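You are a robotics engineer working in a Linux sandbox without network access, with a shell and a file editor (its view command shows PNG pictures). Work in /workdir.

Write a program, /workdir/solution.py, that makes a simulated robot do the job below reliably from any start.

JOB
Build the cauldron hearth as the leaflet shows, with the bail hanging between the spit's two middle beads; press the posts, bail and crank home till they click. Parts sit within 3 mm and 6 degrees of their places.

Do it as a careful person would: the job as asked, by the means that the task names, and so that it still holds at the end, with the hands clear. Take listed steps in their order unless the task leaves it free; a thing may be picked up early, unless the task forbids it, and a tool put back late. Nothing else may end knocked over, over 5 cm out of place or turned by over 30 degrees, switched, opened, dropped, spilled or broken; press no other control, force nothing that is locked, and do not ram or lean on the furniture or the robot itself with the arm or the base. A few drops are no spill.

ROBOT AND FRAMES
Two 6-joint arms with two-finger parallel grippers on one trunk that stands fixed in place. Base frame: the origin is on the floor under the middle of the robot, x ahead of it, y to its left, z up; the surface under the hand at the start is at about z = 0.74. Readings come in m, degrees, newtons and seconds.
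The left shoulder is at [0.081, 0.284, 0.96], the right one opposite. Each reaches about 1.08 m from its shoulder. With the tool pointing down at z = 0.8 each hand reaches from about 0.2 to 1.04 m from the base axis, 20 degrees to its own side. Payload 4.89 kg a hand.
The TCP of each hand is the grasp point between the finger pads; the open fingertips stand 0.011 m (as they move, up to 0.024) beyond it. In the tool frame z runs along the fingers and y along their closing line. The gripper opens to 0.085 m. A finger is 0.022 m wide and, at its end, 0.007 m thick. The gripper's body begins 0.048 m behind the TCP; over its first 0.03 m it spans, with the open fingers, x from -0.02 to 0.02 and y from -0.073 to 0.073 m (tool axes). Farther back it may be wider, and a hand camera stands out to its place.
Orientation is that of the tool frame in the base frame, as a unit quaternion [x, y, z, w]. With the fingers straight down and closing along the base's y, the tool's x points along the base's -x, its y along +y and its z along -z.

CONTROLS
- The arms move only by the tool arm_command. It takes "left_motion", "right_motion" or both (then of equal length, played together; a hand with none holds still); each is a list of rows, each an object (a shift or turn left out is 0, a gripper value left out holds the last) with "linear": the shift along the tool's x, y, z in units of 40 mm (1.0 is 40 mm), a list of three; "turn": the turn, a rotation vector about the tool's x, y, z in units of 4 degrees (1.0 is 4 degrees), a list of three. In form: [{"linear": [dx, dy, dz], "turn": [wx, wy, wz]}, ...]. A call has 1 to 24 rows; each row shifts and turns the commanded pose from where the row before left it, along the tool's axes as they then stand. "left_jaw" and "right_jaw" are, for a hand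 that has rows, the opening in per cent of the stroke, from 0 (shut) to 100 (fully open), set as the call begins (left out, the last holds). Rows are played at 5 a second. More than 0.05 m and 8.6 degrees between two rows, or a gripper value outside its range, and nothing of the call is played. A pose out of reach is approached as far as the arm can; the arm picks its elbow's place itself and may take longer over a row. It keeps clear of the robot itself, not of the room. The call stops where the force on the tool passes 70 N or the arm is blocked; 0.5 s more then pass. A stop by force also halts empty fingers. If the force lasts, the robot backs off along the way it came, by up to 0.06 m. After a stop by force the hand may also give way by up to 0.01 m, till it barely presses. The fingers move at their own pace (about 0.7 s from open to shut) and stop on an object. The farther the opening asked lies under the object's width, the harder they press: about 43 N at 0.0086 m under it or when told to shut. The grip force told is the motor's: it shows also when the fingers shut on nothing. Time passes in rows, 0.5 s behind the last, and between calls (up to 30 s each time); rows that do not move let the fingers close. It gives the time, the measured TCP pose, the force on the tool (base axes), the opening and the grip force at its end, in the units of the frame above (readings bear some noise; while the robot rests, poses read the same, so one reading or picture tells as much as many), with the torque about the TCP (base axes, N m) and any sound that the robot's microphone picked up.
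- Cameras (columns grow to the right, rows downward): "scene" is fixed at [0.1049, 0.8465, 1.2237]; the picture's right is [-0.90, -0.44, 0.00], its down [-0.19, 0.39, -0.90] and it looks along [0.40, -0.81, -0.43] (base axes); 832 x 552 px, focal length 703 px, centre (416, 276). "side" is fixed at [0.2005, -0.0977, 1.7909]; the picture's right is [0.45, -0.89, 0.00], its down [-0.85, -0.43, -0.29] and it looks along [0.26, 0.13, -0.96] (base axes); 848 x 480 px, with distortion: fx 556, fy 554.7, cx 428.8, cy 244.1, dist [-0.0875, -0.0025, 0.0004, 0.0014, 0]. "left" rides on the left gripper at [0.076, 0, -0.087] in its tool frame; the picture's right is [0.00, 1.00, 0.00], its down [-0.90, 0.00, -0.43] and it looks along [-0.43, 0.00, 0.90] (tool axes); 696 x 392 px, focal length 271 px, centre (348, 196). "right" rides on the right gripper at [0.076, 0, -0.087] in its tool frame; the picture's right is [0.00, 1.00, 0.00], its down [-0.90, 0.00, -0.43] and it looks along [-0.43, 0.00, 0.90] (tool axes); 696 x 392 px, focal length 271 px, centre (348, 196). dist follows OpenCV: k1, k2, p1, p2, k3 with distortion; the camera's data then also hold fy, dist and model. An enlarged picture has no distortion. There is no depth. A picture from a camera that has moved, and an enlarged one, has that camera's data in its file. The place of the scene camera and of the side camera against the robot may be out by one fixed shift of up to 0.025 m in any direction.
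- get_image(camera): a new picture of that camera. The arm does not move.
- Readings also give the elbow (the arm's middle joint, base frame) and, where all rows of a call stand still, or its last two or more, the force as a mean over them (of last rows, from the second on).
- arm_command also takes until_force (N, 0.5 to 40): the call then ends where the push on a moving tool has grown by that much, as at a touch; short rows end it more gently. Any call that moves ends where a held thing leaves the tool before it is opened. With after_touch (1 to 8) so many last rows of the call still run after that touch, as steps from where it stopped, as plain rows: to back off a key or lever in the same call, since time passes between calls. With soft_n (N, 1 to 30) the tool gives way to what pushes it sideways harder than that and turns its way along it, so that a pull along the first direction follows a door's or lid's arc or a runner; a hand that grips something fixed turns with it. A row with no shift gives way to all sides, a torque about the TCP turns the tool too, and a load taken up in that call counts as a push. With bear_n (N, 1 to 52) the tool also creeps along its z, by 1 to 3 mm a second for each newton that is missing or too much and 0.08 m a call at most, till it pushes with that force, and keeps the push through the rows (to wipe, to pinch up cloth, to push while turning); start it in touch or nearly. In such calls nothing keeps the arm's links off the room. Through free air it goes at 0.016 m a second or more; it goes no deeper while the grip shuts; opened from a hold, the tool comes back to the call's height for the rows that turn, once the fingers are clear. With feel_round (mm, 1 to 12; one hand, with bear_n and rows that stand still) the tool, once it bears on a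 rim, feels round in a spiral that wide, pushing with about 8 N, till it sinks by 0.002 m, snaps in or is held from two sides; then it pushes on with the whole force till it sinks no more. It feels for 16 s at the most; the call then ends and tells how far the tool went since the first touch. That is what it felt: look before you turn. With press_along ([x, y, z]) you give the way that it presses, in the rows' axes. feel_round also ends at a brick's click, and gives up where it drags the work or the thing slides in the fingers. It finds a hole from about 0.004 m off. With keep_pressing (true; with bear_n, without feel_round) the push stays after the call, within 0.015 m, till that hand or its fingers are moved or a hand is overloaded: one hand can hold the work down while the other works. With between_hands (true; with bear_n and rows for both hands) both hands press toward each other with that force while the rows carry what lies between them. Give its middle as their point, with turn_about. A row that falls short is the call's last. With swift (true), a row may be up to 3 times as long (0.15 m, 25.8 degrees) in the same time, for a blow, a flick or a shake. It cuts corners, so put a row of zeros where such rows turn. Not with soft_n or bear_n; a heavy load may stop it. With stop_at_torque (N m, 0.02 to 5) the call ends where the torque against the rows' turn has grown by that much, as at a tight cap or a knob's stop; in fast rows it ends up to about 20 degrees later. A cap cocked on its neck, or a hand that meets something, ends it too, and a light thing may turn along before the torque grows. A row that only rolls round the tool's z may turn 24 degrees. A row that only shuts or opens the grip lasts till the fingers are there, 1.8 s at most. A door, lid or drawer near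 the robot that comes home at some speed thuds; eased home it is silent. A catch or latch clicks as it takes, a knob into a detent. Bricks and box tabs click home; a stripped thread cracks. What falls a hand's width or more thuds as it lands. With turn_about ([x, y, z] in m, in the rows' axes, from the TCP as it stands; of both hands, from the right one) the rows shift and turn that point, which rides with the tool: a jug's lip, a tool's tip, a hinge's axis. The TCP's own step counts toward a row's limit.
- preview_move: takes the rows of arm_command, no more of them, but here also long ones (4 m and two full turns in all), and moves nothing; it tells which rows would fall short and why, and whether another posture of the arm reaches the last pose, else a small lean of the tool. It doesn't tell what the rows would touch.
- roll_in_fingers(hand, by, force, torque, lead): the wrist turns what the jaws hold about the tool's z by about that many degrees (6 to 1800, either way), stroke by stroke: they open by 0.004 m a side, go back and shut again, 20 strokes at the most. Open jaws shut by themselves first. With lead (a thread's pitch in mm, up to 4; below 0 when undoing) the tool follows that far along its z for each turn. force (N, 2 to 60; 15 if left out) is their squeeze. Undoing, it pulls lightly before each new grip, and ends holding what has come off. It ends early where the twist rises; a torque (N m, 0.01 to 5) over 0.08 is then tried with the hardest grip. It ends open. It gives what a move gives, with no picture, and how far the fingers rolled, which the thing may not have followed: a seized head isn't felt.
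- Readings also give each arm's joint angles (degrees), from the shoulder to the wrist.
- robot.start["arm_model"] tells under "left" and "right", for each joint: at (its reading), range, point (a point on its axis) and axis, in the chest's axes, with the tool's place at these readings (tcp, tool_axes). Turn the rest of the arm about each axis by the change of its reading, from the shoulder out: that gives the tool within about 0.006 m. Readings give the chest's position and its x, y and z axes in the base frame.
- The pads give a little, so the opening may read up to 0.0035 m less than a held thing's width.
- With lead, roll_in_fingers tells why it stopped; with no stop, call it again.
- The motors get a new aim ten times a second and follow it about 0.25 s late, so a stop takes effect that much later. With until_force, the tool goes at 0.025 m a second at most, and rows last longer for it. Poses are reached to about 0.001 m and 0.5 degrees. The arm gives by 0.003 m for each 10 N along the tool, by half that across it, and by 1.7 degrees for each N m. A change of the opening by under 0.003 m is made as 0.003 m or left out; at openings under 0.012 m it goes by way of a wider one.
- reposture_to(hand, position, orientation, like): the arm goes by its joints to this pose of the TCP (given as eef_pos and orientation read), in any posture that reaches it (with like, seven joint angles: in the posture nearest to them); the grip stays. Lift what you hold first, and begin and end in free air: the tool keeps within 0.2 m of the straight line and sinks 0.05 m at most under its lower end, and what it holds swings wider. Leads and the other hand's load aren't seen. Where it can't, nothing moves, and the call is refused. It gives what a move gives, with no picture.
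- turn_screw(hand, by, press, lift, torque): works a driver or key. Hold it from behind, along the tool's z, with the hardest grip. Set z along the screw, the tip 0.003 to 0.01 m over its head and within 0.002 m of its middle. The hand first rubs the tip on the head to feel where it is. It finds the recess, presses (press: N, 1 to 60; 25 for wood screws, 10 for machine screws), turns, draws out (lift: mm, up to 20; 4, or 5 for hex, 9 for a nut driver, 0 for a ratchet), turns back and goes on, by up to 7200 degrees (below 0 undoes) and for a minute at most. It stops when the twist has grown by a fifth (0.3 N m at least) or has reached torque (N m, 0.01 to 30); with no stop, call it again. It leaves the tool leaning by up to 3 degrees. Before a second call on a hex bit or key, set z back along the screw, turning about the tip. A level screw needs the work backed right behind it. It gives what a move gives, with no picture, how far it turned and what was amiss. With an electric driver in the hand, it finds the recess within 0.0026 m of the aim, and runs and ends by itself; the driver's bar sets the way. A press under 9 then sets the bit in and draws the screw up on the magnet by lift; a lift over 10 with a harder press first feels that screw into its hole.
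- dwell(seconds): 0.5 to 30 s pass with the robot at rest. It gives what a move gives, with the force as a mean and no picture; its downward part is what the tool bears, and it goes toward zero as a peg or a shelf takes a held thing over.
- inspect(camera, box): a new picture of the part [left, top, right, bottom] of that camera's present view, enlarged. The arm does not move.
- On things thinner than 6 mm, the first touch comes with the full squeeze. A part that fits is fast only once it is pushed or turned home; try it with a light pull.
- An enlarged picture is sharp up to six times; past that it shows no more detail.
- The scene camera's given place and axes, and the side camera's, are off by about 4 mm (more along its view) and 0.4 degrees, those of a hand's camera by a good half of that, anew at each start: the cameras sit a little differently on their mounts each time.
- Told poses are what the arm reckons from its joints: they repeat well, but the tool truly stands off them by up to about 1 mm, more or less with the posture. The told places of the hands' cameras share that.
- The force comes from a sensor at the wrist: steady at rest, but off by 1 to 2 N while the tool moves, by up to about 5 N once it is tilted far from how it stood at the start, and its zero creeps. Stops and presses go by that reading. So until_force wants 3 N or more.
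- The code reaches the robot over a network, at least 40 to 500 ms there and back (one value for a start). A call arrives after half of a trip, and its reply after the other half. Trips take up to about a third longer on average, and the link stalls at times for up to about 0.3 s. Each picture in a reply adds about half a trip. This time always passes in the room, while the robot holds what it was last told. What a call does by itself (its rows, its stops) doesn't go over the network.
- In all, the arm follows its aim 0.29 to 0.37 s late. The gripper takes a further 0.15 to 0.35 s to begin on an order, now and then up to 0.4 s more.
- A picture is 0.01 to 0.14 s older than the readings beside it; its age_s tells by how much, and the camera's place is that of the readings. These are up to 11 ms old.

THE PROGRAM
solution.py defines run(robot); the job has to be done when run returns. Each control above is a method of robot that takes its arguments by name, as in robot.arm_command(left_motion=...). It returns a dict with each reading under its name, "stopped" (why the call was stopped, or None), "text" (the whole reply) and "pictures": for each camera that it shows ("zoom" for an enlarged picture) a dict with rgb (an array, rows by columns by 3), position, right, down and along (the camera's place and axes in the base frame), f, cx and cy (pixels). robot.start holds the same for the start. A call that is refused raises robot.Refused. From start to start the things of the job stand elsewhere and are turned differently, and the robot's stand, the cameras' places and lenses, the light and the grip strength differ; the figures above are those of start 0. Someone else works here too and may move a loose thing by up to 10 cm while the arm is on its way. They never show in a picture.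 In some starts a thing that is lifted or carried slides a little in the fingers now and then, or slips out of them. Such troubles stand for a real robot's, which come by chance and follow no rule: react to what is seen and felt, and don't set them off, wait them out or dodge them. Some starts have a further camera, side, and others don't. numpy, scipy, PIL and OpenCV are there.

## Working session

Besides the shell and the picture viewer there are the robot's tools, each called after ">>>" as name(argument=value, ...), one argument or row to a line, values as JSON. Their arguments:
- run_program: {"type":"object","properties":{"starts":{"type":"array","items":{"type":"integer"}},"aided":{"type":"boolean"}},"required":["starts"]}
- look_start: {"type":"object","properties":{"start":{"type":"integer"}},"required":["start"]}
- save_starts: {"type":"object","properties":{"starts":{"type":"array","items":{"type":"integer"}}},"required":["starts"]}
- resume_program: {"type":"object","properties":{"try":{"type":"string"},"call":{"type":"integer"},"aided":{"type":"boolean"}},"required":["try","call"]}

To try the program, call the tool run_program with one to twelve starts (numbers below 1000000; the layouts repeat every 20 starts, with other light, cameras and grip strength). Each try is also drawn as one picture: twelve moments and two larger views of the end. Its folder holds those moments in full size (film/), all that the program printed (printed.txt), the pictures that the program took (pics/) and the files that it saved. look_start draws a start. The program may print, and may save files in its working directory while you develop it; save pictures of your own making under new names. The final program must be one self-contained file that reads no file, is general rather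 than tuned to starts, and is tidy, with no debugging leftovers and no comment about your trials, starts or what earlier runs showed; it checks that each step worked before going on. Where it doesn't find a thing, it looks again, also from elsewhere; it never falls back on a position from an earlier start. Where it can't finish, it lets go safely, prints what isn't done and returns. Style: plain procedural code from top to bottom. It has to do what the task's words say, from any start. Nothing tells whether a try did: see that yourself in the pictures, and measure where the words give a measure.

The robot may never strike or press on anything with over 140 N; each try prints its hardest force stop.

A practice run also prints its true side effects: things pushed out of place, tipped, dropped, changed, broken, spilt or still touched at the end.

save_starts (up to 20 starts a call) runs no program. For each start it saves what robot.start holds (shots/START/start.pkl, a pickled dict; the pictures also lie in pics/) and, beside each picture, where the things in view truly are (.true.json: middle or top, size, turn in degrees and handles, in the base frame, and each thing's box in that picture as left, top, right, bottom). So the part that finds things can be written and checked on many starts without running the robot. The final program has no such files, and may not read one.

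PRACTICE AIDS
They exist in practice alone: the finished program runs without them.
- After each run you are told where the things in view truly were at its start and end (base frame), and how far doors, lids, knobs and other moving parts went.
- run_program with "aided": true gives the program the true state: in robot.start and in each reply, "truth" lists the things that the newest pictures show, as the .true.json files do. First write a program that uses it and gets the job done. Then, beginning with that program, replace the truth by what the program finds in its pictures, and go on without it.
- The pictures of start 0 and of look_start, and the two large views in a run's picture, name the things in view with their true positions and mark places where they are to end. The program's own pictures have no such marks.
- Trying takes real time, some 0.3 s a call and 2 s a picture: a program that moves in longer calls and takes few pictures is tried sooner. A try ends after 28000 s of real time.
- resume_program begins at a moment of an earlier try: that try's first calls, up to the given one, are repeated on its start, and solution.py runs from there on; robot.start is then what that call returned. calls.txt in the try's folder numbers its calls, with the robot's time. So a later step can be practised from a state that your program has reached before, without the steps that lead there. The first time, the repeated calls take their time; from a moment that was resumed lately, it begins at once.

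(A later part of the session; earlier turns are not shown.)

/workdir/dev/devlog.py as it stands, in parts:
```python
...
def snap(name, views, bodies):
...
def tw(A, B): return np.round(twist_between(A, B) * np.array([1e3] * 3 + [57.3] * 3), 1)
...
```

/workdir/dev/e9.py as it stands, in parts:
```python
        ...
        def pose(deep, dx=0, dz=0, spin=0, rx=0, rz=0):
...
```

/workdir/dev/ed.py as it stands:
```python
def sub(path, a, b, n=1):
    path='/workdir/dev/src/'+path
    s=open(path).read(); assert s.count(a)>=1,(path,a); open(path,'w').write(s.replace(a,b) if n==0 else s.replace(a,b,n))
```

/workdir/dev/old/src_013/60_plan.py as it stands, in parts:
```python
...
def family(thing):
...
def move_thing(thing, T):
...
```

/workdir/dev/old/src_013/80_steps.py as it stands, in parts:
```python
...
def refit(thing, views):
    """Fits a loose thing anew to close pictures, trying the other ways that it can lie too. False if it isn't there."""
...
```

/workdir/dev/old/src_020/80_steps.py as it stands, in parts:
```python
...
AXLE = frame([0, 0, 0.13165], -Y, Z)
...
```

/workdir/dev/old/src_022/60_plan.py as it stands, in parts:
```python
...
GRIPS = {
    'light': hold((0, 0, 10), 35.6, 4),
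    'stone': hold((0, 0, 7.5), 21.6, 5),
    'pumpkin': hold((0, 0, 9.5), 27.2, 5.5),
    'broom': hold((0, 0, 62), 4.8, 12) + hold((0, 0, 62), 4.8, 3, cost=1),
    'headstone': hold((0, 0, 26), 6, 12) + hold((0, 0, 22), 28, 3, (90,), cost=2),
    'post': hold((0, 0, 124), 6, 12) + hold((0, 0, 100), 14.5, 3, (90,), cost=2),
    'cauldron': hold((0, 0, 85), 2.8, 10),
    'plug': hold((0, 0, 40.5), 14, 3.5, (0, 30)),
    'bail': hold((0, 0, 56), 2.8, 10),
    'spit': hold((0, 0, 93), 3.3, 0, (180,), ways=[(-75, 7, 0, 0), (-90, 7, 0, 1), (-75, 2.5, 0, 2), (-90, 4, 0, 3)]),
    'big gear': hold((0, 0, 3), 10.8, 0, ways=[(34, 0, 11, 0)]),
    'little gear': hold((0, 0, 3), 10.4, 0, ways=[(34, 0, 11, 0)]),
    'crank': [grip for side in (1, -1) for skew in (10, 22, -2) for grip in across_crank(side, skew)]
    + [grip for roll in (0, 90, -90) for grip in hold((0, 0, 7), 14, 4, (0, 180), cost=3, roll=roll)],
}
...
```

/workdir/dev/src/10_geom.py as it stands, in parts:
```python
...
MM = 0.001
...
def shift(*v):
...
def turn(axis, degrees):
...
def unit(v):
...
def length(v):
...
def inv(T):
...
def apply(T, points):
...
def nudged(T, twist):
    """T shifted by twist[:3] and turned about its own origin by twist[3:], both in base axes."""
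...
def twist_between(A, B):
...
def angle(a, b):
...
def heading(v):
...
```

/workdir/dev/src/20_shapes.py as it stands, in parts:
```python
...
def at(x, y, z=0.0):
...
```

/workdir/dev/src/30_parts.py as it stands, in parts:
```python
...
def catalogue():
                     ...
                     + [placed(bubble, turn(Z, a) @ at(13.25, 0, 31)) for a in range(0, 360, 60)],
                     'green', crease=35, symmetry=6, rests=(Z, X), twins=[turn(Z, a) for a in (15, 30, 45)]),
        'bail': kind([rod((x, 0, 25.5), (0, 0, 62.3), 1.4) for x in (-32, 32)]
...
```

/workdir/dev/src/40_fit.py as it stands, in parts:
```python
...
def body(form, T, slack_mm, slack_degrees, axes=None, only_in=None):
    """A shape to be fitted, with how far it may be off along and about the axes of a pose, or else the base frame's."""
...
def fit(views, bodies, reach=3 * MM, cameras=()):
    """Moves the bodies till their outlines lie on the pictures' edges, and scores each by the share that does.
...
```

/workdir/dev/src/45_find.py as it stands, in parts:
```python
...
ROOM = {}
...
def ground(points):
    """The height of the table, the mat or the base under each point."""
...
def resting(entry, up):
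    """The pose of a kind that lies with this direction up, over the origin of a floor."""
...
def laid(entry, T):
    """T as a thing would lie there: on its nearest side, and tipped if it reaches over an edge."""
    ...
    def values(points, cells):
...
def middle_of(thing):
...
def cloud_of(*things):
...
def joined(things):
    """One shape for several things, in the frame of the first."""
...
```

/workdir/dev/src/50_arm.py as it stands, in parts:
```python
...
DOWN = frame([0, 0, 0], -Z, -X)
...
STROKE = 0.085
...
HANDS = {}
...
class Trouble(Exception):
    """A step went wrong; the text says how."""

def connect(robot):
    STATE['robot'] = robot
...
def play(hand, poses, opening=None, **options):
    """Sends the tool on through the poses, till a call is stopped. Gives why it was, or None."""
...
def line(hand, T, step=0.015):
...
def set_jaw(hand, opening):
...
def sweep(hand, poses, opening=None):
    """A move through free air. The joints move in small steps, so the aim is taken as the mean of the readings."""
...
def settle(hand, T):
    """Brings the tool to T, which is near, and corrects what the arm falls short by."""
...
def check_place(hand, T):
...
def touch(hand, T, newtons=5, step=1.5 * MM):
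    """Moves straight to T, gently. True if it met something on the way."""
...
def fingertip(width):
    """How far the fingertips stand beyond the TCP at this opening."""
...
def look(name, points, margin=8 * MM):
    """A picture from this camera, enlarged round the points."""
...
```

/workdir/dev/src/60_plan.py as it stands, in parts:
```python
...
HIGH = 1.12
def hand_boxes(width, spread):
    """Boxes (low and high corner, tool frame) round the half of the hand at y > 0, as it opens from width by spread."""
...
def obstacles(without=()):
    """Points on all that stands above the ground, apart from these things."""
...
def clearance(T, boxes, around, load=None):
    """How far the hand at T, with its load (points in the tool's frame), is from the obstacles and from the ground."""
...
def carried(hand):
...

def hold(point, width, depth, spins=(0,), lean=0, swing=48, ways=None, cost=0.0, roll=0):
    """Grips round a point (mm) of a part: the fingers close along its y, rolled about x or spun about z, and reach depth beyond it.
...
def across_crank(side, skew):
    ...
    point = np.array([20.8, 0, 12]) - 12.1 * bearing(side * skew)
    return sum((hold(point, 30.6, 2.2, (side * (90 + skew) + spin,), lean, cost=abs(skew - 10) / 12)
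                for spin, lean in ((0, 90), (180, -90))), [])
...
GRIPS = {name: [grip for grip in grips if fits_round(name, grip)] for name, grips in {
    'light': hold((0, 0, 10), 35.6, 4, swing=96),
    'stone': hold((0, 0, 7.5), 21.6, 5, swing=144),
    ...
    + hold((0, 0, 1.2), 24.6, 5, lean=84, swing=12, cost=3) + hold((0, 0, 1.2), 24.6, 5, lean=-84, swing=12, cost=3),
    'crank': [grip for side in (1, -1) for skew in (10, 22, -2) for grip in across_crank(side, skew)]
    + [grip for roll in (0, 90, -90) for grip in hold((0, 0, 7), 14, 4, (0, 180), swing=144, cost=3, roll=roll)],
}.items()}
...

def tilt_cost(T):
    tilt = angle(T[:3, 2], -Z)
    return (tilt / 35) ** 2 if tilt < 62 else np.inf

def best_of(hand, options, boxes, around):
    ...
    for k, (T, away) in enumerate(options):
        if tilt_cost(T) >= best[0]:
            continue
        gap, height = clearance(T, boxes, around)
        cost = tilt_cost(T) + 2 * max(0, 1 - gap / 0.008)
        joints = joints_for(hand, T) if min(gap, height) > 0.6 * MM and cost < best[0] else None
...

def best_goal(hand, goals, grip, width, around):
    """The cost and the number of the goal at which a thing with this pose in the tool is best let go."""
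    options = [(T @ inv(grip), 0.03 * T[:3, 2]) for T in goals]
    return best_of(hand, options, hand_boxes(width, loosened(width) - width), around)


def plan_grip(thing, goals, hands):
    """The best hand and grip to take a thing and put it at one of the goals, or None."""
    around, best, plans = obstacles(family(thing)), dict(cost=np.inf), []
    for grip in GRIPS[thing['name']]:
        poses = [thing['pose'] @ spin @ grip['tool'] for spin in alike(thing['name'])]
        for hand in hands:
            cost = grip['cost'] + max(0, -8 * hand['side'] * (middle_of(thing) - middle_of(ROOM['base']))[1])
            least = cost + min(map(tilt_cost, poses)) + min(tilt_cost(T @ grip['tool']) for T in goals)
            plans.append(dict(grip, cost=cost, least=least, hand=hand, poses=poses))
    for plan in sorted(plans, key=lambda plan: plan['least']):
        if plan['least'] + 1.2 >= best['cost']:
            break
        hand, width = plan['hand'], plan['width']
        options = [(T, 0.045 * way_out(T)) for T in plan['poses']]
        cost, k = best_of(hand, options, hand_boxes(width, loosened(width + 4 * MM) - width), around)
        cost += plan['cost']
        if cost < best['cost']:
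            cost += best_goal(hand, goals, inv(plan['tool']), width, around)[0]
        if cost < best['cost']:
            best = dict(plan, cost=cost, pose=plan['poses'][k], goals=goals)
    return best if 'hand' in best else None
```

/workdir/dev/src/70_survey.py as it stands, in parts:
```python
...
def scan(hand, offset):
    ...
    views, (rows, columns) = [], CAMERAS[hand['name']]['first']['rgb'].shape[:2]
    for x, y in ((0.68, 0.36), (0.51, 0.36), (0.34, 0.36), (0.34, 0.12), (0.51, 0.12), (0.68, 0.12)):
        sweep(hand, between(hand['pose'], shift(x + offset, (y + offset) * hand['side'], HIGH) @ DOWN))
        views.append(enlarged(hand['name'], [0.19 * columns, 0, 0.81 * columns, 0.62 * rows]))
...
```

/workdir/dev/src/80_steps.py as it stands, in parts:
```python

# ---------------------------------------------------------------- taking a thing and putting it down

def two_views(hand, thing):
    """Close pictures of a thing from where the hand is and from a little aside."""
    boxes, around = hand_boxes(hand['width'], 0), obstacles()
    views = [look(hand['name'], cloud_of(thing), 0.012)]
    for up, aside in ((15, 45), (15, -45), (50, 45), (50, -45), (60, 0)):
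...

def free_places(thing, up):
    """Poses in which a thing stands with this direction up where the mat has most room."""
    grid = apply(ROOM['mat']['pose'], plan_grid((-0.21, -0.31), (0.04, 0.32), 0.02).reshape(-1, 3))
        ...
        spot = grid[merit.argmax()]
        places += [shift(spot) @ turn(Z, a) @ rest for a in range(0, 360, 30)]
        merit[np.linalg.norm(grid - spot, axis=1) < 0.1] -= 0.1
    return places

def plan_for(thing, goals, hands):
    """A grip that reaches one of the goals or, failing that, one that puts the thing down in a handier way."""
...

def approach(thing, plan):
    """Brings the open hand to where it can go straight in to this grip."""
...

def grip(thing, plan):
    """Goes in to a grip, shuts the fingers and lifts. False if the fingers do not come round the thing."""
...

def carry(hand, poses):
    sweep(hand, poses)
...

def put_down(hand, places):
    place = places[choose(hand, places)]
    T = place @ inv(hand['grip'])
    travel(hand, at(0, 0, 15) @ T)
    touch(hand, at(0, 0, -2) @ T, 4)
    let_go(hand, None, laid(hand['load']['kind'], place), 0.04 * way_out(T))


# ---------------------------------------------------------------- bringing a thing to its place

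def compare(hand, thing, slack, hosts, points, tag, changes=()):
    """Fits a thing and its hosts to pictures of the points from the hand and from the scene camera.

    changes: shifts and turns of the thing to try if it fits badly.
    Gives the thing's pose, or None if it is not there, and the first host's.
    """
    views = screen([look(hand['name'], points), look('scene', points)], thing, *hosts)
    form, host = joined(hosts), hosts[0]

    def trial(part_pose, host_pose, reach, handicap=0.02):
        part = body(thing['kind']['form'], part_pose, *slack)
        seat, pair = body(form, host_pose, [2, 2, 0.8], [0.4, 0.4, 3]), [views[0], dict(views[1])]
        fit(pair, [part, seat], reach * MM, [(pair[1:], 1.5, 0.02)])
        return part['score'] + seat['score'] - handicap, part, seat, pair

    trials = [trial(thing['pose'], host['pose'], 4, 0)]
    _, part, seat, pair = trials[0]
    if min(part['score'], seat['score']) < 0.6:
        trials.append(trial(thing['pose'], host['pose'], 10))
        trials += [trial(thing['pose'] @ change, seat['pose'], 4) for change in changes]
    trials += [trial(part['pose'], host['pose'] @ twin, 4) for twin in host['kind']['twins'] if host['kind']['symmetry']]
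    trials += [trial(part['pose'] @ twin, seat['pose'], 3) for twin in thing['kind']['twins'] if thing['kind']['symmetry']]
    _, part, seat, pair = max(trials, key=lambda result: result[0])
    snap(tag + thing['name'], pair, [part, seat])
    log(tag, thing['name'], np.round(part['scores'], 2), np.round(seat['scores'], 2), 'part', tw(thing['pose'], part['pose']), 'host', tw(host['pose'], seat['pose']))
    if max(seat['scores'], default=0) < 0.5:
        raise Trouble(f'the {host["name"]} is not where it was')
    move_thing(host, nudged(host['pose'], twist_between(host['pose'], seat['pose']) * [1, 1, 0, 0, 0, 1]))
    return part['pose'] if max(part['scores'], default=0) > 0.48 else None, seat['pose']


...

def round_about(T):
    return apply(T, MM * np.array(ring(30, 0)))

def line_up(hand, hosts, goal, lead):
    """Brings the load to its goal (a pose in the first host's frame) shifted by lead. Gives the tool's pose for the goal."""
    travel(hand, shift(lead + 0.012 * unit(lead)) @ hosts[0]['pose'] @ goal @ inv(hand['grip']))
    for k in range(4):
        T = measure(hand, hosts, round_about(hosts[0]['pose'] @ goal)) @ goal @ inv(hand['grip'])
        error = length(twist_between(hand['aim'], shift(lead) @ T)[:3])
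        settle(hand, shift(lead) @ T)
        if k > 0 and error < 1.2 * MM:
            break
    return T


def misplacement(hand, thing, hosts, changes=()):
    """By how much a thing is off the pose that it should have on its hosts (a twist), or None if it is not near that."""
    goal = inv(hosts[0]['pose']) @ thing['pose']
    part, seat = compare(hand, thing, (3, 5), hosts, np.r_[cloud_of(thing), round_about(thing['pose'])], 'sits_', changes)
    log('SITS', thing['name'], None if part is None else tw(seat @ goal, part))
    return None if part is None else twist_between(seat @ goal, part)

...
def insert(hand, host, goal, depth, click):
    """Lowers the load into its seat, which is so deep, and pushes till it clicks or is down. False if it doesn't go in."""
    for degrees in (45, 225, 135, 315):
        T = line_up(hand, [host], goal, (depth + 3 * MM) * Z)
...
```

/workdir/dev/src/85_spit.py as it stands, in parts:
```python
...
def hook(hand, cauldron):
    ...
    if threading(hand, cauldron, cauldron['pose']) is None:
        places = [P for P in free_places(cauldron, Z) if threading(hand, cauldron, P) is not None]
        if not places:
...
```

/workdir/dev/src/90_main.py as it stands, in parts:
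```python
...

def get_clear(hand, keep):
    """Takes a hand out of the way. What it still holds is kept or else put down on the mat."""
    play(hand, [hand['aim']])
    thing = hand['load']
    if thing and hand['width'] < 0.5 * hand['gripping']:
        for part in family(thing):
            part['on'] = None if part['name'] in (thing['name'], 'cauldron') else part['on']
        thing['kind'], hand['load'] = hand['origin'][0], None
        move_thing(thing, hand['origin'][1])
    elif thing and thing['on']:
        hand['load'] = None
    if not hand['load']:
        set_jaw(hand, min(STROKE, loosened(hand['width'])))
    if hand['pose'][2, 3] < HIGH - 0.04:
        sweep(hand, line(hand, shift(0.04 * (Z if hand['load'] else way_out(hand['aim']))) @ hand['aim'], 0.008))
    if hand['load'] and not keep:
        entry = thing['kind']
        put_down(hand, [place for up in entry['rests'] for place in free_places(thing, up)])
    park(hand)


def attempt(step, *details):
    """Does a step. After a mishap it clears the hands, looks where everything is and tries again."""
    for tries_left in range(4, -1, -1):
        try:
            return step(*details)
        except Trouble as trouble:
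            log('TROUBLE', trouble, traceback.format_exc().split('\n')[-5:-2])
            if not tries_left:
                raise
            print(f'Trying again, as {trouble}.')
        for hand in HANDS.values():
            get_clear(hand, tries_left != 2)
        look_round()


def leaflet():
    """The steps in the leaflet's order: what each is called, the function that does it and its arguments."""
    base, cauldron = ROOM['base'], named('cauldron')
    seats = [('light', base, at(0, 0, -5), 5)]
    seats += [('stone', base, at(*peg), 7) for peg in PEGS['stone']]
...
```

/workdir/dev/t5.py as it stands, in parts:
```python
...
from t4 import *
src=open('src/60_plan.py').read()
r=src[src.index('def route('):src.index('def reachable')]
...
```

```bash
cd /workdir/dev; cat > /tmp/p2.py <<'E'
import sys; sys.path.insert(0,'/workdir/dev')
from ed import sub
s=open('src/60_plan.py').read()
a=s.index('def plan_grip(')
s=s[:a]+'''def plan_grip(thing, goals, hands):
    """The best hand and grip to take a thing and put it at one of the goals, or None."""
    around, best, plans = obstacles(family(thing)), dict(cost=np.inf), []
    level = turn(Z, 0 if thing['kind']['symmetry'] else heading(thing['pose'][2, :3]))
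    poses = [thing['pose'] @ level @ spin for spin in alike(thing['name'])]
    ups = [np.array([T[2, :3] for T in group]) for group in (poses, goals)]
    for grip in GRIPS[thing['name']]:
        least = sum(tilt_cost((up @ grip['tool'][:3, 2]).min()) for up in ups)
        for hand in hands:
            cost = grip['cost'] + max(0, -8 * hand['side'] * (middle_of(thing) - middle_of(ROOM['base']))[1])
            plans.append(dict(grip, cost=cost, least=cost + least, hand=hand))
    for plan in sorted(plans, key=lambda plan: plan['least']):
        if plan['least'] + 1.2 >= best['cost']:
            break
        hand, width = plan['hand'], plan['width']
        options = [(T @ plan['tool'], 0.045 * way_out(T @ plan['tool'])) for T in poses]
        cost, k = best_of(hand, options, hand_boxes(width, loosened(width + 4 * MM) - width), around)
        cost += plan['cost']
        if cost < best['cost']:
            cost += best_goal(hand, goals, inv(plan['tool']), width, around)[0]
        if cost < best['cost']:
            best = dict(plan, cost=cost, pose=options[k][0], goals=goals)
    return best if 'hand' in best else None
'''
open('src/60_plan.py','w').write(s)
sub('60_plan.py','''def tilt_cost(T):
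    tilt = angle(T[:3, 2], -Z)
''','''def tilt_cost(rise):
    """What speaks against a tool whose z axis has this upward part."""
    tilt = np.degrees(np.arccos(np.clip(-rise, -1, 1)))
''')
sub('60_plan.py',"if tilt_cost(T) >= best[0]:","if tilt_cost(T[2, 2]) >= best[0]:")
sub('60_plan.py',"cost = tilt_cost(T) + 2","cost = tilt_cost(T[2, 2]) + 2")

s=open('src/80_steps.py').read()
a=s.index('def plan_for('); b=s.index('def approach(')
s=s[:a]+'''def ready(thing):
    """Whether a thing can be taken as it lies. Those whose tilt doesn't show in the fingers have to stand level."""
    return thing['name'] not in LUMPS + GEARS or angle(thing['pose'][:3, 2], Z) < 4


def plan_for(thing, goals, hands):
    """A grip that reaches one of the goals or, failing that, one that puts the thing down in a handier way."""
    plan, (upright, *sides) = ready(thing) and plan_grip(thing, goals, hands), thing['kind']['rests']
    tipped = [turn(Y, a)[:3, :3] @ Z for a in (20, 35)] if np.ptp(thing['kind']['cloud'][:, 2]) < 0.05 else []
    for up in [upright] + tipped + sides:
        plan = plan or plan_grip(thing, free_places(thing, up), [hand for hand in HANDS.values() if not hand['load']])
    if not plan:
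        raise Trouble(f'there is no grip for the {thing["name"]}')
    return plan


'''+s[b:]
a=s.index('def grip('); b=s.index('def carry(')
s=s[:a]+'''def reach_in(hand, T, width):
    """Goes straight in to a grip, and feels for the floor if the fingertips have to be close to it. False if blocked."""
    near = shift(8 * MM * way_out(T)) @ T
    if touch(hand, near, 8, 5 * MM):
        return False
    sweep(hand, [near])
    if touch(hand, T, 8, 3 * MM):
        return False
    check_place(hand, T)
    if clearance(T, hand_boxes(width, 0)[:1], obstacles())[1] < 1.2 * MM:
        touch(hand, at(0, 0, -5) @ T, 3, MM)
        log('floor', tw(T, hand['pose']), hand['force'])
        sweep(hand, [at(0, 0, 0.4) @ hand['aim'] @ shift(0, 0, fingertip(hand['width']) - fingertip(width))])
    return True


def grip(thing, plan):
    """Goes in to a grip, shuts the fingers and lifts. False if the fingers do not come round the thing."""
    hand, T, above = plan['hand'], plan['pose'], plan['hand']['aim']
    log('grip', thing['name'], hand['name'], 'cost', round(plan['cost'], 2), 'tilt', round(angle(T[:3, 2], -Z)), T[:3, 3], 'in part', plan['tool'][:3, 2], plan['width'])
    if reach_in(hand, T, plan['width']):
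        set_jaw(hand, 0)
        log('closed', hand['width'], hand['force'], twist_between(T, hand['pose'])[:3] / MM)
        if abs(hand['width'] - plan['width']) < min(2 * MM, 0.4 * plan['width']):
            offset = shift((inv(hand['pose']) @ T)[:3, 3] * [1, 0, 1])
            hand.update(load=thing, grip=offset @ inv(plan['tool']), gripping=hand['width'],
                        origin=(thing['kind'], T @ inv(plan['tool'])))
            thing.update(kind=thing['kind'].get('bare', thing['kind']), on=None)
            carry(hand, line(hand, at(0, 0, 35) @ hand['aim'], 0.008))
            return True
        set_jaw(hand, loosened(plan['width'] + 4 * MM))
    log('MISSED', thing['name'])
    sweep(hand, line(hand, above))
    return False


def take(thing, goals, hands):
    """Grips a thing so that it can be put at one of the goals, and lifts it. Gives the hand that holds it."""
    misses = 0
    for _ in range(7):
        for hand in hands:
            if hand['load'] is thing:
                return hand
        plan = plan_for(thing, goals, hands)
        hand, direct = plan['hand'], plan['goals'] is goals
        approach(thing, plan)
        if not thing['on'] and not refit(thing, screen(two_views(hand, thing), thing)):
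            raise Trouble(f'the {thing["name"]} is not where it was')
        plan = (ready(thing) or not direct) and plan_grip(thing, plan['goals'], [hand])
        if plan:
            approach(thing, plan)
            if not grip(thing, plan):
                misses += 1
            elif not direct:
                put_down(hand, plan['goals'])
        if misses > 1:
            break
    raise Trouble(f'the {thing["name"]} cannot be gripped')


'''+s[b:]
a=s.index('def put_down('); b=s.index('def round_about(')
s=s[:a]+'''def put_down(hand, places):
    place = places[choose(hand, places)]
    T = place @ inv(hand['grip'])
    log('put down', hand['load']['name'], place[:3, 3], 'tilt', round(angle(place[:3, 2], Z)), 'tool', round(angle(T[:3, 2], -Z)))
    travel(hand, at(0, 0, 25) @ T)
    touch(hand, at(0, 0, -3) @ T, 3, 3 * MM)
    check_load(hand)
    let_go(hand, None, laid(hand['load']['kind'], place), 0.04 * way_out(T))


def set_aside(hand):
    """Puts the load down on the mat: the way it lay, or any way it can lie, or else just as it is held."""
    thing = hand['load']
    drop = cloud_of(thing)[:, 2].min() - cloud_of(*carried(hand))[:, 2].min()
    ways = [(up, drop) for up in thing['kind']['rests']] + [(thing['pose'][2, :3], drop + rise) for rise in (0, 0.006, 0.015)]
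    for up, rise in ways:
        places = [shift(rise * Z) @ place for place in free_places(thing, up)]
        if best_goal(hand, places, hand['grip'], hand['width'], obstacles(carried(hand)))[1] is not None:
            break
    put_down(hand, places)


# ---------------------------------------------------------------- bringing a thing to its place

def compare(hand, thing, slack, hosts, points, tag, changes=()):
    """Fits a thing and its hosts to pictures of the points from the hand and from the scene camera.

    changes: shifts and turns of the thing to try unless it fits very well.
    Gives the thing's pose, or None if it is not there, and the first host's.
    """
    views = screen([look(hand['name'], points), look('scene', points)], thing, *hosts)
    form, host = joined(hosts), hosts[0]
    trials = []

    def best_with(guesses, reach, handicap=0.02):
        for part_pose, host_pose in guesses:
            part = body(thing['kind']['form'], part_pose, *slack)
            seat, pair = body(form, host_pose, [2, 2, 0.8], [0.4, 0.4, 3]), [views[0], dict(views[1])]
            fit(pair, [part, seat], reach * MM, [(pair[1:], 1.5, 0.02)])
            trials.append((part['score'] + seat['score'] - handicap, part, seat, pair))
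        return max(trials, key=lambda trial: trial[0])[1:]

    part, seat, pair = best_with([(thing['pose'], host['pose'])], 4, 0)
    if min(part['score'], seat['score']) < 0.6:
        part, seat, pair = best_with([(thing['pose'], host['pose'])], 10)
    if min(part['scores'], default=0) < 0.8:
        part, seat, pair = best_with([(thing['pose'] @ change, seat['pose']) for change in changes], 4, 0.04)
    if host['kind']['symmetry']:
        part, seat, pair = best_with([(part['pose'], host['pose'] @ twin) for twin in host['kind']['twins']], 4)
    if thing['kind']['symmetry']:
        part, seat, pair = best_with([(part['pose'] @ twin, seat['pose']) for twin in thing['kind']['twins']], 3)
    snap(tag + thing['name'], pair, [part, seat])
    log(tag, thing['name'], np.round(part['scores'], 2), np.round(seat['scores'], 2), 'part', tw(thing['pose'], part['pose']), 'host', tw(host['pose'], seat['pose']), [t[1] is part for t in trials].index(True), len(trials))
    if max(seat['scores'], default=0) < 0.5:
        raise Moved(f'the {host["name"]} is not where it was')
    move_thing(host, nudged(host['pose'], twist_between(host['pose'], seat['pose']) * [1, 1, 0, 0, 0, 1]))
    return part['pose'] if max(part['scores'], default=0) > 0.48 else None, seat['pose']


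def measure(hand, hosts, points):
    """Finds how the load sits in the fingers and where its hosts are, as this hand reckons. Gives the first one's pose."""
    check_load(hand)
    thing = hand['load']
    pads = hand['pose'] @ shift(0, 0, fingertip(hand['width']) - 6 * MM)
    lump, gear = thing['name'] in LUMPS, thing['name'] in GEARS
    slack = ([0.05, 0.05, 4], 0.05) if lump else ([2, 2, 0.05], 0.1, thing['pose']) if gear else ([2, 0.4, 2], [2, 6, 3], pads)
    ups = [thing['pose'][2, :3], hand['origin'][1][2, :3]]
    slides = [shift(-up * mm * MM) for up in ups[:1 + (angle(*ups) > 30)] for mm in (4, 9, 15)]
    part, seat = compare(hand, thing, slack, hosts, np.r_[cloud_of(thing), points], 'measure_', slides)
    if part is None:
        raise Trouble(f'the {thing["name"]} is not to be made out in the fingers')
    if not lump or part[2, 3] < thing['pose'][2, 3] - 2.5 * MM:
        hand['grip'] = inv(hand['pose']) @ part
    return seat


'''+s[b:]
a=s.index('def line_up('); b=s.index('def misplacement(')
s=s[:a]+'''def line_up(hand, hosts, goal, lead):
    """Brings the load to its goal (a pose in the first host's frame) shifted by lead. Gives the tool's pose for the goal."""
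    back = shift(0.016 * unit(lead))
    travel(hand, back @ shift(lead) @ hosts[0]['pose'] @ goal @ inv(hand['grip']))
    for k in range(5):
        T = measure(hand, hosts, round_about(hosts[0]['pose'] @ goal)) @ goal @ inv(hand['grip'])
        error = length(twist_between(hand['aim'], shift(lead) @ T)[:3])
        if error > 3 * MM and touch(hand, shift(lead) @ T, 6, 4 * MM):
            log('touched early', tw(T, hand['pose']))
            carry(hand, line(hand, back @ hand['aim']))
            continue
        settle(hand, shift(lead) @ T)
        if k > 0 and error < 1.2 * MM or k > 2:
            return T
    raise Trouble(f'the {hand["load"]["name"]} cannot be lined up with its seat')


'''+s[b:]
open('src/80_steps.py','w').write(s)
sub('80_steps.py','''# ---------------------------------------------------------------- taking a thing and putting it down
''','''# ---------------------------------------------------------------- taking a thing and putting it down

LUMPS = ('stone', 'pumpkin')
GEARS = ('big gear', 'little gear')

''')
sub('80_steps.py',"    for degrees in (45, 225, 135, 315):","    for degrees in (0, 180, 45, 225) if hand['load']['name'] in LUMPS else (45, 225, 135, 315):")
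sub('50_arm.py','''def connect(''','''class Moved(Trouble):
    """What a part was to go on has been moved."""


def connect(''')
sub('70_survey.py',"(y + offset) * hand['side'], HIGH) @ DOWN))","(y + offset) * hand['side'], height) @ DOWN))")
sub('70_survey.py','''    for x, y in ((0.68, 0.36),''','''    height = HIGH + 0.05 * bool(hand['load'])
    for x, y in ((0.68, 0.36),''')
s=open('src/90_main.py').read()
a=s.index('def get_clear('); b=s.index('def leaflet(')
s=s[:a]+'''def get_clear(hand, keep):
    """Takes a hand out of the way. What it still holds is kept or else put down on the mat."""
    play(hand, [hand['aim']])
    thing = hand['load']
    if thing and hand['width'] < 0.5 * hand['gripping']:
        for part in family(thing):
            part['on'] = None if part['name'] in (thing['name'], 'cauldron') else part['on']
        thing['kind'], hand['load'] = hand['origin'][0], None
        move_thing(thing, hand['origin'][1])
    elif thing and thing['on']:
        hand['load'] = None
    if not hand['load']:
        set_jaw(hand, min(STROKE, loosened(hand['width'])))
    if hand['pose'][2, 3] < HIGH - 0.04:
        sweep(hand, line(hand, shift(0.04 * (Z if hand['load'] else way_out(hand['aim']))) @ hand['aim'], 0.008))
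    if hand['load'] and not keep:
        check_load(hand)
        set_aside(hand)
    park(hand)


def attempt(step, *details):
    """Does a step. After a mishap it clears the hands, looks where everything is and tries again."""
    mishap = None
    for tries in range(6):
        try:
            if mishap:
                print(f'Trying again, as {mishap}.')
                for hand in HANDS.values():
                    get_clear(hand, tries < 3 and (isinstance(mishap, Moved) or len(carried(hand)) > 1))
                look_round()
            return step(*details)
        except Trouble as trouble:
            log('TROUBLE', trouble, [l.split(', in ')[1] for l in traceback.format_exc().split('\\n') if ', in ' in l and 'File' in l])
            mishap = trouble
    raise mishap


'''+s[b:]
open('src/90_main.py','w').write(s)
sub('30_parts.py',"'green', crease=35, symmetry=6, rests=(Z, X),","'green', crease=35, symmetry=6, rests=(Z, X, X - 0.77 * Z),")
E
python3 /tmp/p2.py; ./mk; cat > t10.py <<'E'
from t4 import *
# offline: chains of regrips for toppled things
s=int(sys.argv[1]); names=sys.argv[2:]; rng=np.random.default_rng(s)
world(s); base=ROOM['base']
for step in leaflet():
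    hands=list(HANDS.values())
    if step[1] is fit_in:
        name,host,goal=step[2:5]; thing=nearest_loose(name,(host['pose']@goal)[:3,3]); goals=[host['pose']@goal@sp for sp in alike(name)]
    elif step[1] is hang: thing,host,goals=named('spit'),base,[base['pose']@AXLE]
    else:
        thing,host=named(step[0]),named('spit'); hands=[HANDS['right']]
        goals=[host['pose']@at(0,0,step[3])@turn(Z,180+a) for a in (range(-45,46,15) if len(step)>4 else range(0,360,15))]
    entry=thing['kind']=thing['kind'].get('bare',thing['kind']); start=thing['pose']
    for up in entry['rests'] if not names or thing['name'] in names else ():
        if angle(up,Z)<1 and thing['name']!='crank': continue
        for _ in range(100):
            p=apply(ROOM['mat']['pose'],[rng.uniform(-.24,.02),rng.uniform(-.3,.3),0])
            if abs(p[1]-start[1,3])>0.2: continue
            thing['pose']=laid(entry,shift(p)@turn(Z,rng.uniform(0,360))@resting(entry,up))
            if obstacles([thing]).query(cloud_of(thing))[0].min()>0.004 and np.ptp(ground(cloud_of(thing)))==0: break
        out=[]; t0=time.time(); p0=thing['pose'][:3,3]
        for k in range(4):
            try: p=plan_for(thing,goals,hands)
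            except Trouble: out.append('NOGRIP'); break
            kk=best_goal(p['hand'],p['goals'],inv(p['tool']),p['width'],obstacles([thing]))[1]; G=p['goals'][kk]
            out.append(f"{p['hand']['name'][0]}{p['cost']:.0f}/w{p['width']/MM:.0f}/{angle(p['pose'][:3,2],-Z):.0f}>{angle((G@p['tool'])[:3,2],-Z):.0f}"+('' if p['goals'] is goals else f'[{angle(G[:3,2],Z):.0f}]'))
            if p['goals'] is goals: break
            thing['pose']=laid(entry,G)
        else: out.append('LOOP')
        print(s,thing['name'],f'{angle(up,Z):.0f}',p0[:2].round(2),' '.join(out),f'{time.time()-t0:.0f}s',flush=True)
    move_thing(thing,goals[0]); thing['on']=host
    if step[1] is hang: move_thing(named('cauldron'),base['pose']@at(0,0,42.5))
E
export OMP_NUM_THREADS=1 OPENBLAS_NUM_THREADS=1; (timeout 550 python3 t10.py 0 > /tmp/o0 2>&1 & timeout 550 python3 t10.py 1 > /tmp/o1 2>&1; wait); paste /tmp/o0 /tmp/o1 | expand -t 75 | cut -c1-170
```

```text
1996 ../solution.py
0 light 90 [0.52 0.29] l9/w36/54>36 2s                                     1 light 90 [0.43 0.24] l9/w36/42>48 2s
0 light 135 [0.54 0.23] NOGRIP 2s                                          1 light 135 [0.42 0.17] l7/w36/40>61[35] l1/w36/0>0 1s
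0 stone 90 [0.54 0.06] r11/w22/31>60[0] r0/w22/0>0 5s                      1 stone 90 [ 0.51 -0.  ] l7/w22/17>49[35] l0/w22/0>0 5s
0 stone 180 [0.34 0.14] NOGRIP 9s                                          1 stone 180 [0.43 0.26] NOGRIP 9s
0 stone 90 [0.35 0.17] l5/w22/44>28[20] r0/w22/0>0 3s                      1 stone 90 [0.32 0.06] r7/w22/33>25[35] l0/w22/0>0 5s
0 stone 180 [0.39 0.03] NOGRIP 10s                                         1 stone 180 [0.35 0.16] NOGRIP 9s
0 stone 90 [0.41 0.26] l9/w22/57>36[0] r0/w22/0>0 1s                       1 stone 90 [0.32 0.19] l6/w22/21>52[20] l0/w22/0>0 4s
0 stone 180 [0.53 0.21] NOGRIP 10s                                         1 stone 180 [0.48 0.23] NOGRIP 10s
0 stone 90 [0.42 0.21] l9/w22/57>36[0] r0/w22/0>0 2s                       1 stone 90 [0.35 0.26] l6/w22/45>28[20] l1/w22/0>0 3s
0 stone 180 [0.45 0.21] NOGRIP 10s                                         1 stone 180 [0.46 0.18] NOGRIP 10s
0 stone 90 [0.49 0.17] l8/w22/18>18[90] l5/w22/21>52[20] l1/w22/0>0 9s     1 stone 90 [0.45 0.27] l6/w22/32>40[20] l1/w22/0>0 4s
0 stone 180 [0.34 0.17] NOGRIP 10s                                         1 stone 180 [0.51 0.13] NOGRIP 11s
0 headstone 90 [0.35 0.33] l12/w28/54>36 0s                                1 headstone 90 [0.33 0.24] l10/w28/54>36 0s
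0 broom 85 [0.34 0.23] NOGRIP 3s                                           1 broom 85 [0.36 0.16] l9/w5/60>36 1s
0 pumpkin 90 [0.39 0.06] l6/w27/42>40[20] l1/w27/0>0 2s                    1 pumpkin 90 [0.4  0.23] l10/w27/42>60[0] l1/w27/0>0 1s
0 pumpkin 145 [0.5  0.11] NOGRIP 2s                                        1 pumpkin 145 [0.43 0.25] l7/w27/41>61[35] l1/w27/0>0 0s
0 pumpkin 90 [0.4  0.28] r8/w27/32>52[20] r1/w27/0>0 2s                    1 pumpkin 90 [0.38 0.26] l5/w27/44>40[20] l1/w27/0>0 2s
0 pumpkin 145 [0.48 0.3 ] l7/w27/41>61[35] l1/w27/0>0 1s                   1 pumpkin 145 [0.33 0.25] l4/w27/43>6[90] l4/w27/21>49[35] l1/w27/0>0 2s
0 post 90 [0.42 0.3 ] l11/w15/54>36 0s                                     1 post 90 [0.51 0.3 ] l11/w15/42>48 0s
0 post 90 [ 0.44 -0.21] r12/w15/42>48 0s                                   1 post 90 [ 0.31 -0.06] NOGRIP 0s
0 plug 90 [ 0.44 -0.21] r8/w14/42>48 0s                                    1 plug 90 [ 0.39 -0.25] r6/w14/54>36 0s
0 plug 128 [ 0.47 -0.24] r8/w39/43>49[35] r2/w14/0>0 1s                    1 plug 128 [ 0.39 -0.3 ] r13/w39/56>52[20] l2/w14/0>0 1s
0 bail 90 [ 0.36 -0.01] r13/w67/42>48 0s                                   1 bail 90 [ 0.34 -0.24] NOGRIP 0s
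0 spit 90 [0.39 0.21] l4/w3/0>0 0s                                         1 spit 90 [0.39 0.13] l4/w3/0>0 0s
0 big gear 150 [ 0.46 -0.2 ] NOGRIP 0s                                     1 big gear 150 [ 0.36 -0.16] NOGRIP 0s
0 little gear 133 [ 0.54 -0.18] NOGRIP 1s                                  1 little gear 133 [ 0.54 -0.29] NOGRIP 3s
0 crank 90 [ 0.47 -0.22] r3/w31/1>35 0s                                    1 crank 90 [ 0.37 -0.08] r6/w31/12>37 1s
0 crank 90 [ 0.46 -0.19] r3/w31/1>35 0s                                    1 crank 90 [ 0.34 -0.3 ] r3/w31/3>35 0s
0 crank 0 [ 0.47 -0.18] r7/w31/54>48 0s                                    1 crank 0 [ 0.31 -0.11] r7/w31/54>49 0s
0 crank 169 [ 0.39 -0.14] NOGRIP 8s                                        1 crank 169 [ 0.48 -0.3 ] NOGRIP 6s
```

```bash
cd /workdir/dev; cat > /tmp/p3.py <<'E'
import sys; sys.path.insert(0,'/workdir/dev')
from ed import sub
s=open('src/60_plan.py').read()
a=s.index("    'light': hold("); b=s.index("    'crank': [grip")
s=s[:a]+'''    'light': hold((0, 0, 10), 35.6, 4),
    'stone': hold((0, 0, 7.5), 21.6, 5),
    'pumpkin': hold((0, 0, 9.5), 27.2, 5.5),
    'broom': hold((0, 0, 62), 4.8, 12) + hold((0, 0, 55), 4.8, 3, cost=1),
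    'headstone': hold((0, 0, 26), 6, 12) + hold((0, 0, 22), 28, 3, (90,), cost=2),
    'post': hold((0, 0, 124), 6, 12) + hold((0, 0, 90), 14.6, 2.4, (90,), cost=2),
    'cauldron': hold((0, 0, 85), 2.8, 10),
    'plug': hold((0, 0, 40.5), 14, 3.5, (0, 30), swing=12) + hold((0, 0, 19), 38.8, 8, (0, 15, 30, 45), cost=2),
    'bail': hold((0, 0, 56), 2.8, 10) + hold((0, 0, 22), 66.8, 0.5, (90,), lean=6, cost=2),
    'spit': hold((0, 0, 93), 3.3, 0, (180,), ways=[(-75, 7, 0, 0), (-90, 7, 0, 1), (-75, 2.5, 0, 2), (-90, 4, 0, 3)]),
    'big gear': hold((0, 0, 3), 10.8, 0, ways=[(34, 0, 11, 0)]) + hold((0, 0, 1.2), 36.6, 4, cost=4),
    'little gear': hold((0, 0, 3), 10.4, 0, ways=[(34, 0, 11, 0)]) + hold((0, 0, 1.2), 24.6, 4, cost=4),
'''+s[b:]
open('src/60_plan.py','w').write(s)
sub('60_plan.py',"lean=0, swing=48,","lean=0, swing=168,")
sub('60_plan.py',"(side * (90 + skew) + spin,), lean, cost","(side * (90 + skew) + spin,), lean, 48, cost")
sub('60_plan.py',"(0, 180), swing=144, cost=3","(0, 180), cost=3")
sub('60_plan.py','''def best_goal(hand, goals, grip, width, around):
    """The cost and the number of the goal at which a thing with this pose in the tool is best let go."""
    options = [(T @ inv(grip), 0.03 * T[:3, 2]) for T in goals]
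''','''def best_goal(hand, goals, grip, width, around):
    """The cost and the number of the goal at which a thing with this pose in the tool is best let go."""
    options = [(T @ inv(grip), 0.03 * (T[:3, 2] if T[2, 3] > ROOM['table'] + 0.1 else Z)) for T in goals]
''')
sub('80_steps.py','''    tipped = [turn(Y, a)[:3, :3] @ Z for a in (20, 35)] if np.ptp(thing['kind']['cloud'][:, 2]) < 0.05 else []
''','''    tipped = [turn(Y, share * TIPPING[thing['name']])[:3, :3] @ Z for share in (0.4, 0.75) if thing['name'] in TIPPING]
''')
sub('80_steps.py','''GEARS = ('big gear', 'little gear')
''','''GEARS = ('big gear', 'little gear')
# From a tilt of up to so many degrees, these fall back upright.
TIPPING = {'light': 64, 'stone': 52, 'pumpkin': 46, 'plug': 46, 'big gear': 78, 'little gear': 72}
''')
sub('80_steps.py','''        places += [shift(spot) @ turn(Z, a) @ rest for a in range(0, 360, 30)]
''','''        outward = heading((spot - middle_of(ROOM['base'])) * Y) - heading(rest[:3, 2])
        ways = range(-30, 31, 15) if 80 < angle(up, Z) < 160 else range(0, 360, 30)
        places += [shift(spot) @ turn(Z, outward + a) @ rest for a in ways]
''')
E
python3 /tmp/p3.py; cat > /tmp/b.py <<'E'
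import sys; sys.path.insert(0,'/workdir/dev')
from t4 import *
world(0); thing=named('stone'); e=thing['kind']
thing['pose']=laid(e,shift(0.43,0.26,0.746)@resting(e,-Z)); print(thing['pose'])
print(plan_grip(thing,free_places(thing,X),list(HANDS.values())))
print(free_places(thing,X)[0]); print({k:len(v) for k,v in GRIPS.items()})
E
python3 /tmp/b.py | cut -c1-250
```

```text
[[ 1.      0.      0.      0.43  ]
 [ 0.     -1.      0.      0.26  ]
 [ 0.      0.     -1.      0.7612]
 [ 0.      0.      0.      1.    ]]
None
[[ 0.      0.866   0.5     0.4541]
 [ 0.     -0.5     0.866   0.2413]
 [ 1.      0.      0.      0.7565]
 [ 0.      0.      0.      1.    ]]
{'light': 319, 'stone': 319, 'pumpkin': 319, 'broom': 505, 'headstone': 638, 'post': 473, 'cauldron': 215, 'plug': 1342, 'bail': 626, 'spit': 4, 'big gear': 320, 'little gear': 320, 'crank': 2770}
```

```bash
cd /workdir/dev; cat >> /tmp/b.py <<'E'
hand=HANDS['left']; around=obstacles([thing]); goals=free_places(thing,X)
for g in GRIPS['stone']:
    z=g['tool'][:3,2]; a=np.degrees(np.arctan2(-z[0],-z[2]))
    if 110<abs(a)<150:
        w=g['width']; T=thing['pose']@g['tool']; G=goals[2]@g['tool']; B=hand_boxes(w,10*MM)
        c1=clearance(T,B,around)[1]/MM; c2=clearance(G,B,around)[1]/MM
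        if c1>-3: print(round(a),round(g['cost'],1),round(angle(T[:3,2],-Z)),round(angle(G[:3,2],-Z)),round(c1,1),round(c2,1))
E
python3 /tmp/b.py | tail -n +11 | head -40 | paste - - 
```

```text
-144 2.2 36 126 0.5 -251.0	-144 2.3 36 126 -1.4 -257.1
-144 2.8 36 126 2.1 -252.2	-144 3.9 36 126 0.0 -258.1
-144 4.4 36 126 3.5 -253.2	-144 5.7 36 126 5.4 -250.3
-132 2.2 48 138 0.4 -293.2	-132 2.3 48 138 -2.7 -298.7
-132 2.8 48 138 1.8 -294.7	-132 3.9 48 138 -1.5 -300.0
-132 4.4 48 138 2.9 -296.0	-132 5.7 48 138 5.4 -293.5
-120 2.2 60 150 0.7 -306.9	-120 2.8 60 150 1.7 -324.6
-120 3.9 60 150 -2.7 -313.1	-120 4.4 60 150 2.5 -326.1
-120 5.7 60 150 5.5 -324.1	132 4.4 48 42 -2.7 -2.0
132 5.7 48 42 -0.3 -4.6	144 2.2 36 54 0.5 -6.4
144 2.3 36 54 -1.4 -0.4	144 2.8 36 54 2.1 -5.2
144 3.9 36 54 0.0 0.6	144 4.4 36 54 3.5 -4.2
144 5.7 36 54 5.4 -7.2	
```

```bash
cd /workdir/dev; cat > /tmp/p4.py <<'E'
import sys; sys.path.insert(0,'/workdir/dev')
from ed import sub
sub('80_steps.py','''def free_places(thing, up):
    """Poses in which a thing stands with this direction up where the mat has most room."""''','''def free_places(thing, up, rise=6 * MM):
    """Poses of a thing with this direction up, a little over the spots where the mat has most room."""''')
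sub('80_steps.py',"places += [shift(spot) @ turn(Z, outward + a) @ rest for a in ways]","places += [shift(spot + rise * Z) @ turn(Z, outward + a) @ rest for a in ways]")
sub('80_steps.py','''    travel(hand, at(0, 0, 25) @ T)
    touch(hand, at(0, 0, -3) @ T, 3, 3 * MM)
''','''    travel(hand, at(0, 0, 18) @ T)
    room = clearance(T, hand_boxes(hand['width'], 0), obstacles())[1]
    touch(hand, shift(-min(room, 0.02) * Z) @ T, 3, 3 * MM)
    log('  let go at', tw(T, hand['pose']), round(room / MM, 1))
''')
sub('80_steps.py','''    ways = [(up, drop) for up in thing['kind']['rests']] + [(thing['pose'][2, :3], drop + rise) for rise in (0, 0.006, 0.015)]
    for up, rise in ways:
        places = [shift(rise * Z) @ place for place in free_places(thing, up)]
''','''    for up, rise in [(up, 0.004) for up in thing['kind']['rests']] + [(thing['pose'][2, :3], 0.015)]:
        places = free_places(thing, up, drop + rise)
''')
sub('80_steps.py','''"""Puts the load down on the mat: the way it lay, or any way it can lie, or else just as it is held."""''','''"""Puts the load down on the mat, in a way that it can lie or else just as it is held."""''')
sub('60_plan.py',"    'stone': hold((0, 0, 7.5), 21.6, 5),","    'stone': hold((0, 0, 7.5), 21.6, 5) + hold((0, 0, 4.5), 21.4, 3, cost=2),")
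sub('60_plan.py','''    + [grip for roll in (0, 90, -90) for grip in hold((0, 0, 7), 14, 4, (0, 180), cost=3, roll=roll)],''','''    + hold((8.5, 0, 4), 31, 3, (90,), cost=3)
    + [grip for roll in (0, 90, -90) for grip in hold((0, 0, 7), 14, 4, (0, 180), swing=48, cost=3, roll=roll)],''')
sub('60_plan.py',"hold((8.5, 0, 4), 31, 3, (90,), cost=3)","hold((8.5, 0, 4), 31, 3, (90, -90), cost=3)")
sub('85_spit.py',"places = [P for P in free_places(cauldron, Z) if","places = [P for P in free_places(cauldron, Z, 0) if")
E
python3 /tmp/p4.py; export OMP_NUM_THREADS=1 OPENBLAS_NUM_THREADS=1; sed -i "s/    for up in entry\['rests'\] if not names or thing\['name'\] in names else ():/    seen=[t for t in THINGS if t['name']==thing['name'] and t['on']]\n    for up in entry['rests'] if (not names or thing['name'] in names) and len(seen)<2 else ():/" t10.py;  (timeout 550 python3 t10.py 0 > /tmp/o0 2>&1 & timeout 550 python3 t10.py 1 > /tmp/o1 2>&1; wait); paste /tmp/o0 /tmp/o1 | expand -t 85 | cut -c1-180
```

```text
0 light 90 [0.52 0.29] l9/w36/54>36 2s                                               1 light 90 [0.43 0.24] l9/w36/42>48 2s
0 light 135 [0.54 0.23] NOGRIP 8s                                                    1 light 135 [0.42 0.17] l5/w36/25>60[48] l9/w36/54>36 2s
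0 stone 90 [0.54 0.06] r7/w22/55>36[0] l0/w22/0>0 3s                                 1 stone 90 [ 0.51 -0.  ] l8/w22/36>39[21] l0/w22/0>0 5s
0 stone 180 [0.34 0.14] l7/w22/36>54[90] l6/w22/45>48[0] l0/w22/0>0 1s               1 stone 180 [0.43 0.26] l7/w22/48>42[90] l7/w22/26>51[21] l0/w22/0>0 3s
0 stone 90 [0.35 0.17] l6/w22/44>48[0] l0/w22/0>0 1s                                 1 stone 90 [0.32 0.06] r7/w22/33>39[21] l0/w22/0>0 6s
0 stone 180 [0.39 0.03] r7/w22/36>54[90] r7/w22/21>51[21] r0/w22/0>0 5s              1 stone 180 [0.35 0.16] l7/w22/36>54[90] l7/w22/26>51[21] l0/w22/0>0 3s
0 headstone 90 [0.39 0.27] r8/w28/6>6[90] l5/w28/6>6[90] l5/w28/6>6[90] l5/w28/6>6[90] LOOP 1s                                                                            1 headston
0 broom 85 [0.42 0.19] l8/w5/48>48 0s                                                1 broom 85 [0.44 0.17] r8/w5/15>11[85] r8/w5/47>48 8s
0 pumpkin 90 [0.43 0.31] l6/w27/36>54[18] l1/w27/0>0 1s                              1 pumpkin 90 [0.47 0.24] l7/w27/33>54[18] l1/w27/0>0 1s
0 pumpkin 145 [0.49 0.17] l9/w27/7>54[90] l5/w27/7>62[34] l1/w27/0>0 5s              1 pumpkin 145 [ 0.4 -0. ] l8/w27/22>42[90] l5/w27/23>49[34] l1/w27/0>0 4s
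0 pumpkin 90 [0.34 0.32] l9/w27/44>60[0] l1/w27/0>0 1s                               1 pumpkin 90 [0.37 0.14] l9/w27/56>48[0] l1/w27/0>0 1s
0 pumpkin 145 [0.36 0.22] l4/w27/17>30[90] l6/w27/35>54[18] l1/w27/0>0 2s            1 pumpkin 145 [0.46 0.19] l4/w27/28>18[90] l6/w27/33>54[18] l1/w27/0>0 2s
0 post 90 [0.31 0.28] l11/w15/42>48 0s                                               1 post 90 [0.51 0.21] l12/w15/30>60 0s
0 post 90 [ 0.38 -0.15] NOGRIP 0s                                                    1 post 90 [ 0.58 -0.14] NOGRIP 1s
0 plug 90 [ 0.39 -0.09] r9/w39/33>60[0] r2/w14/0>0 4s                                1 plug 90 [ 0.3  -0.15] r10/w39/44>48[0] r2/w14/0>0 3s
0 plug 128 [ 0.39 -0.14] r11/w39/8>30[90] r7/w39/55>36[0] l2/w14/0>0 6s              1 plug 128 [ 0.37 -0.28] l13/w39/32>62[34] l2/w14/0>0 1s
0 bail 90 [ 0.41 -0.2 ] NOGRIP 1s                                                    1 bail 90 [ 0.38 -0.21] r13/w67/60>30 0s
0 spit 90 [0.33 0.04] l4/w3/0>0 0s                                                   1 spit 90 [0.39 0.13] l4/w3/0>0 0s
0 big gear 150 [ 0.36 -0.03] r7/w37/12>18[150] r6/w37/11>18[150] r6/w37/11>18[150] r6/w37/11>18[150] LOOP 4s                                                              1 big gear
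0 little gear 133 [ 0.51 -0.21] r9/w25/27>54[54] r5/w10/34>56 1s                     1 little gear 133 [ 0.54 -0.29] r10/w25/27>54[54] r5/w10/34>56 1s
0 crank 90 [ 0.54 -0.21] r3/w31/1>35 0s                                              1 crank 90 [ 0.37 -0.08] r6/w31/12>37 1s
0 crank 90 [ 0.54 -0.2 ] r3/w14/4>1[90] r3/w31/1>35 2s                               1 crank 90 [ 0.34 -0.3 ] r3/w31/3>35 0s
0 crank 0 [ 0.54 -0.17] r7/w31/42>57 0s                                              1 crank 0 [ 0.31 -0.11] r7/w31/54>49 0s
0 crank 169 [ 0.48 -0.21] r6/w31/15>16[169] r5/w31/16>16[169] r5/w31/16>16[169] r5/w31/16>16[169] LOOP 12s                                                                1 crank 16
```

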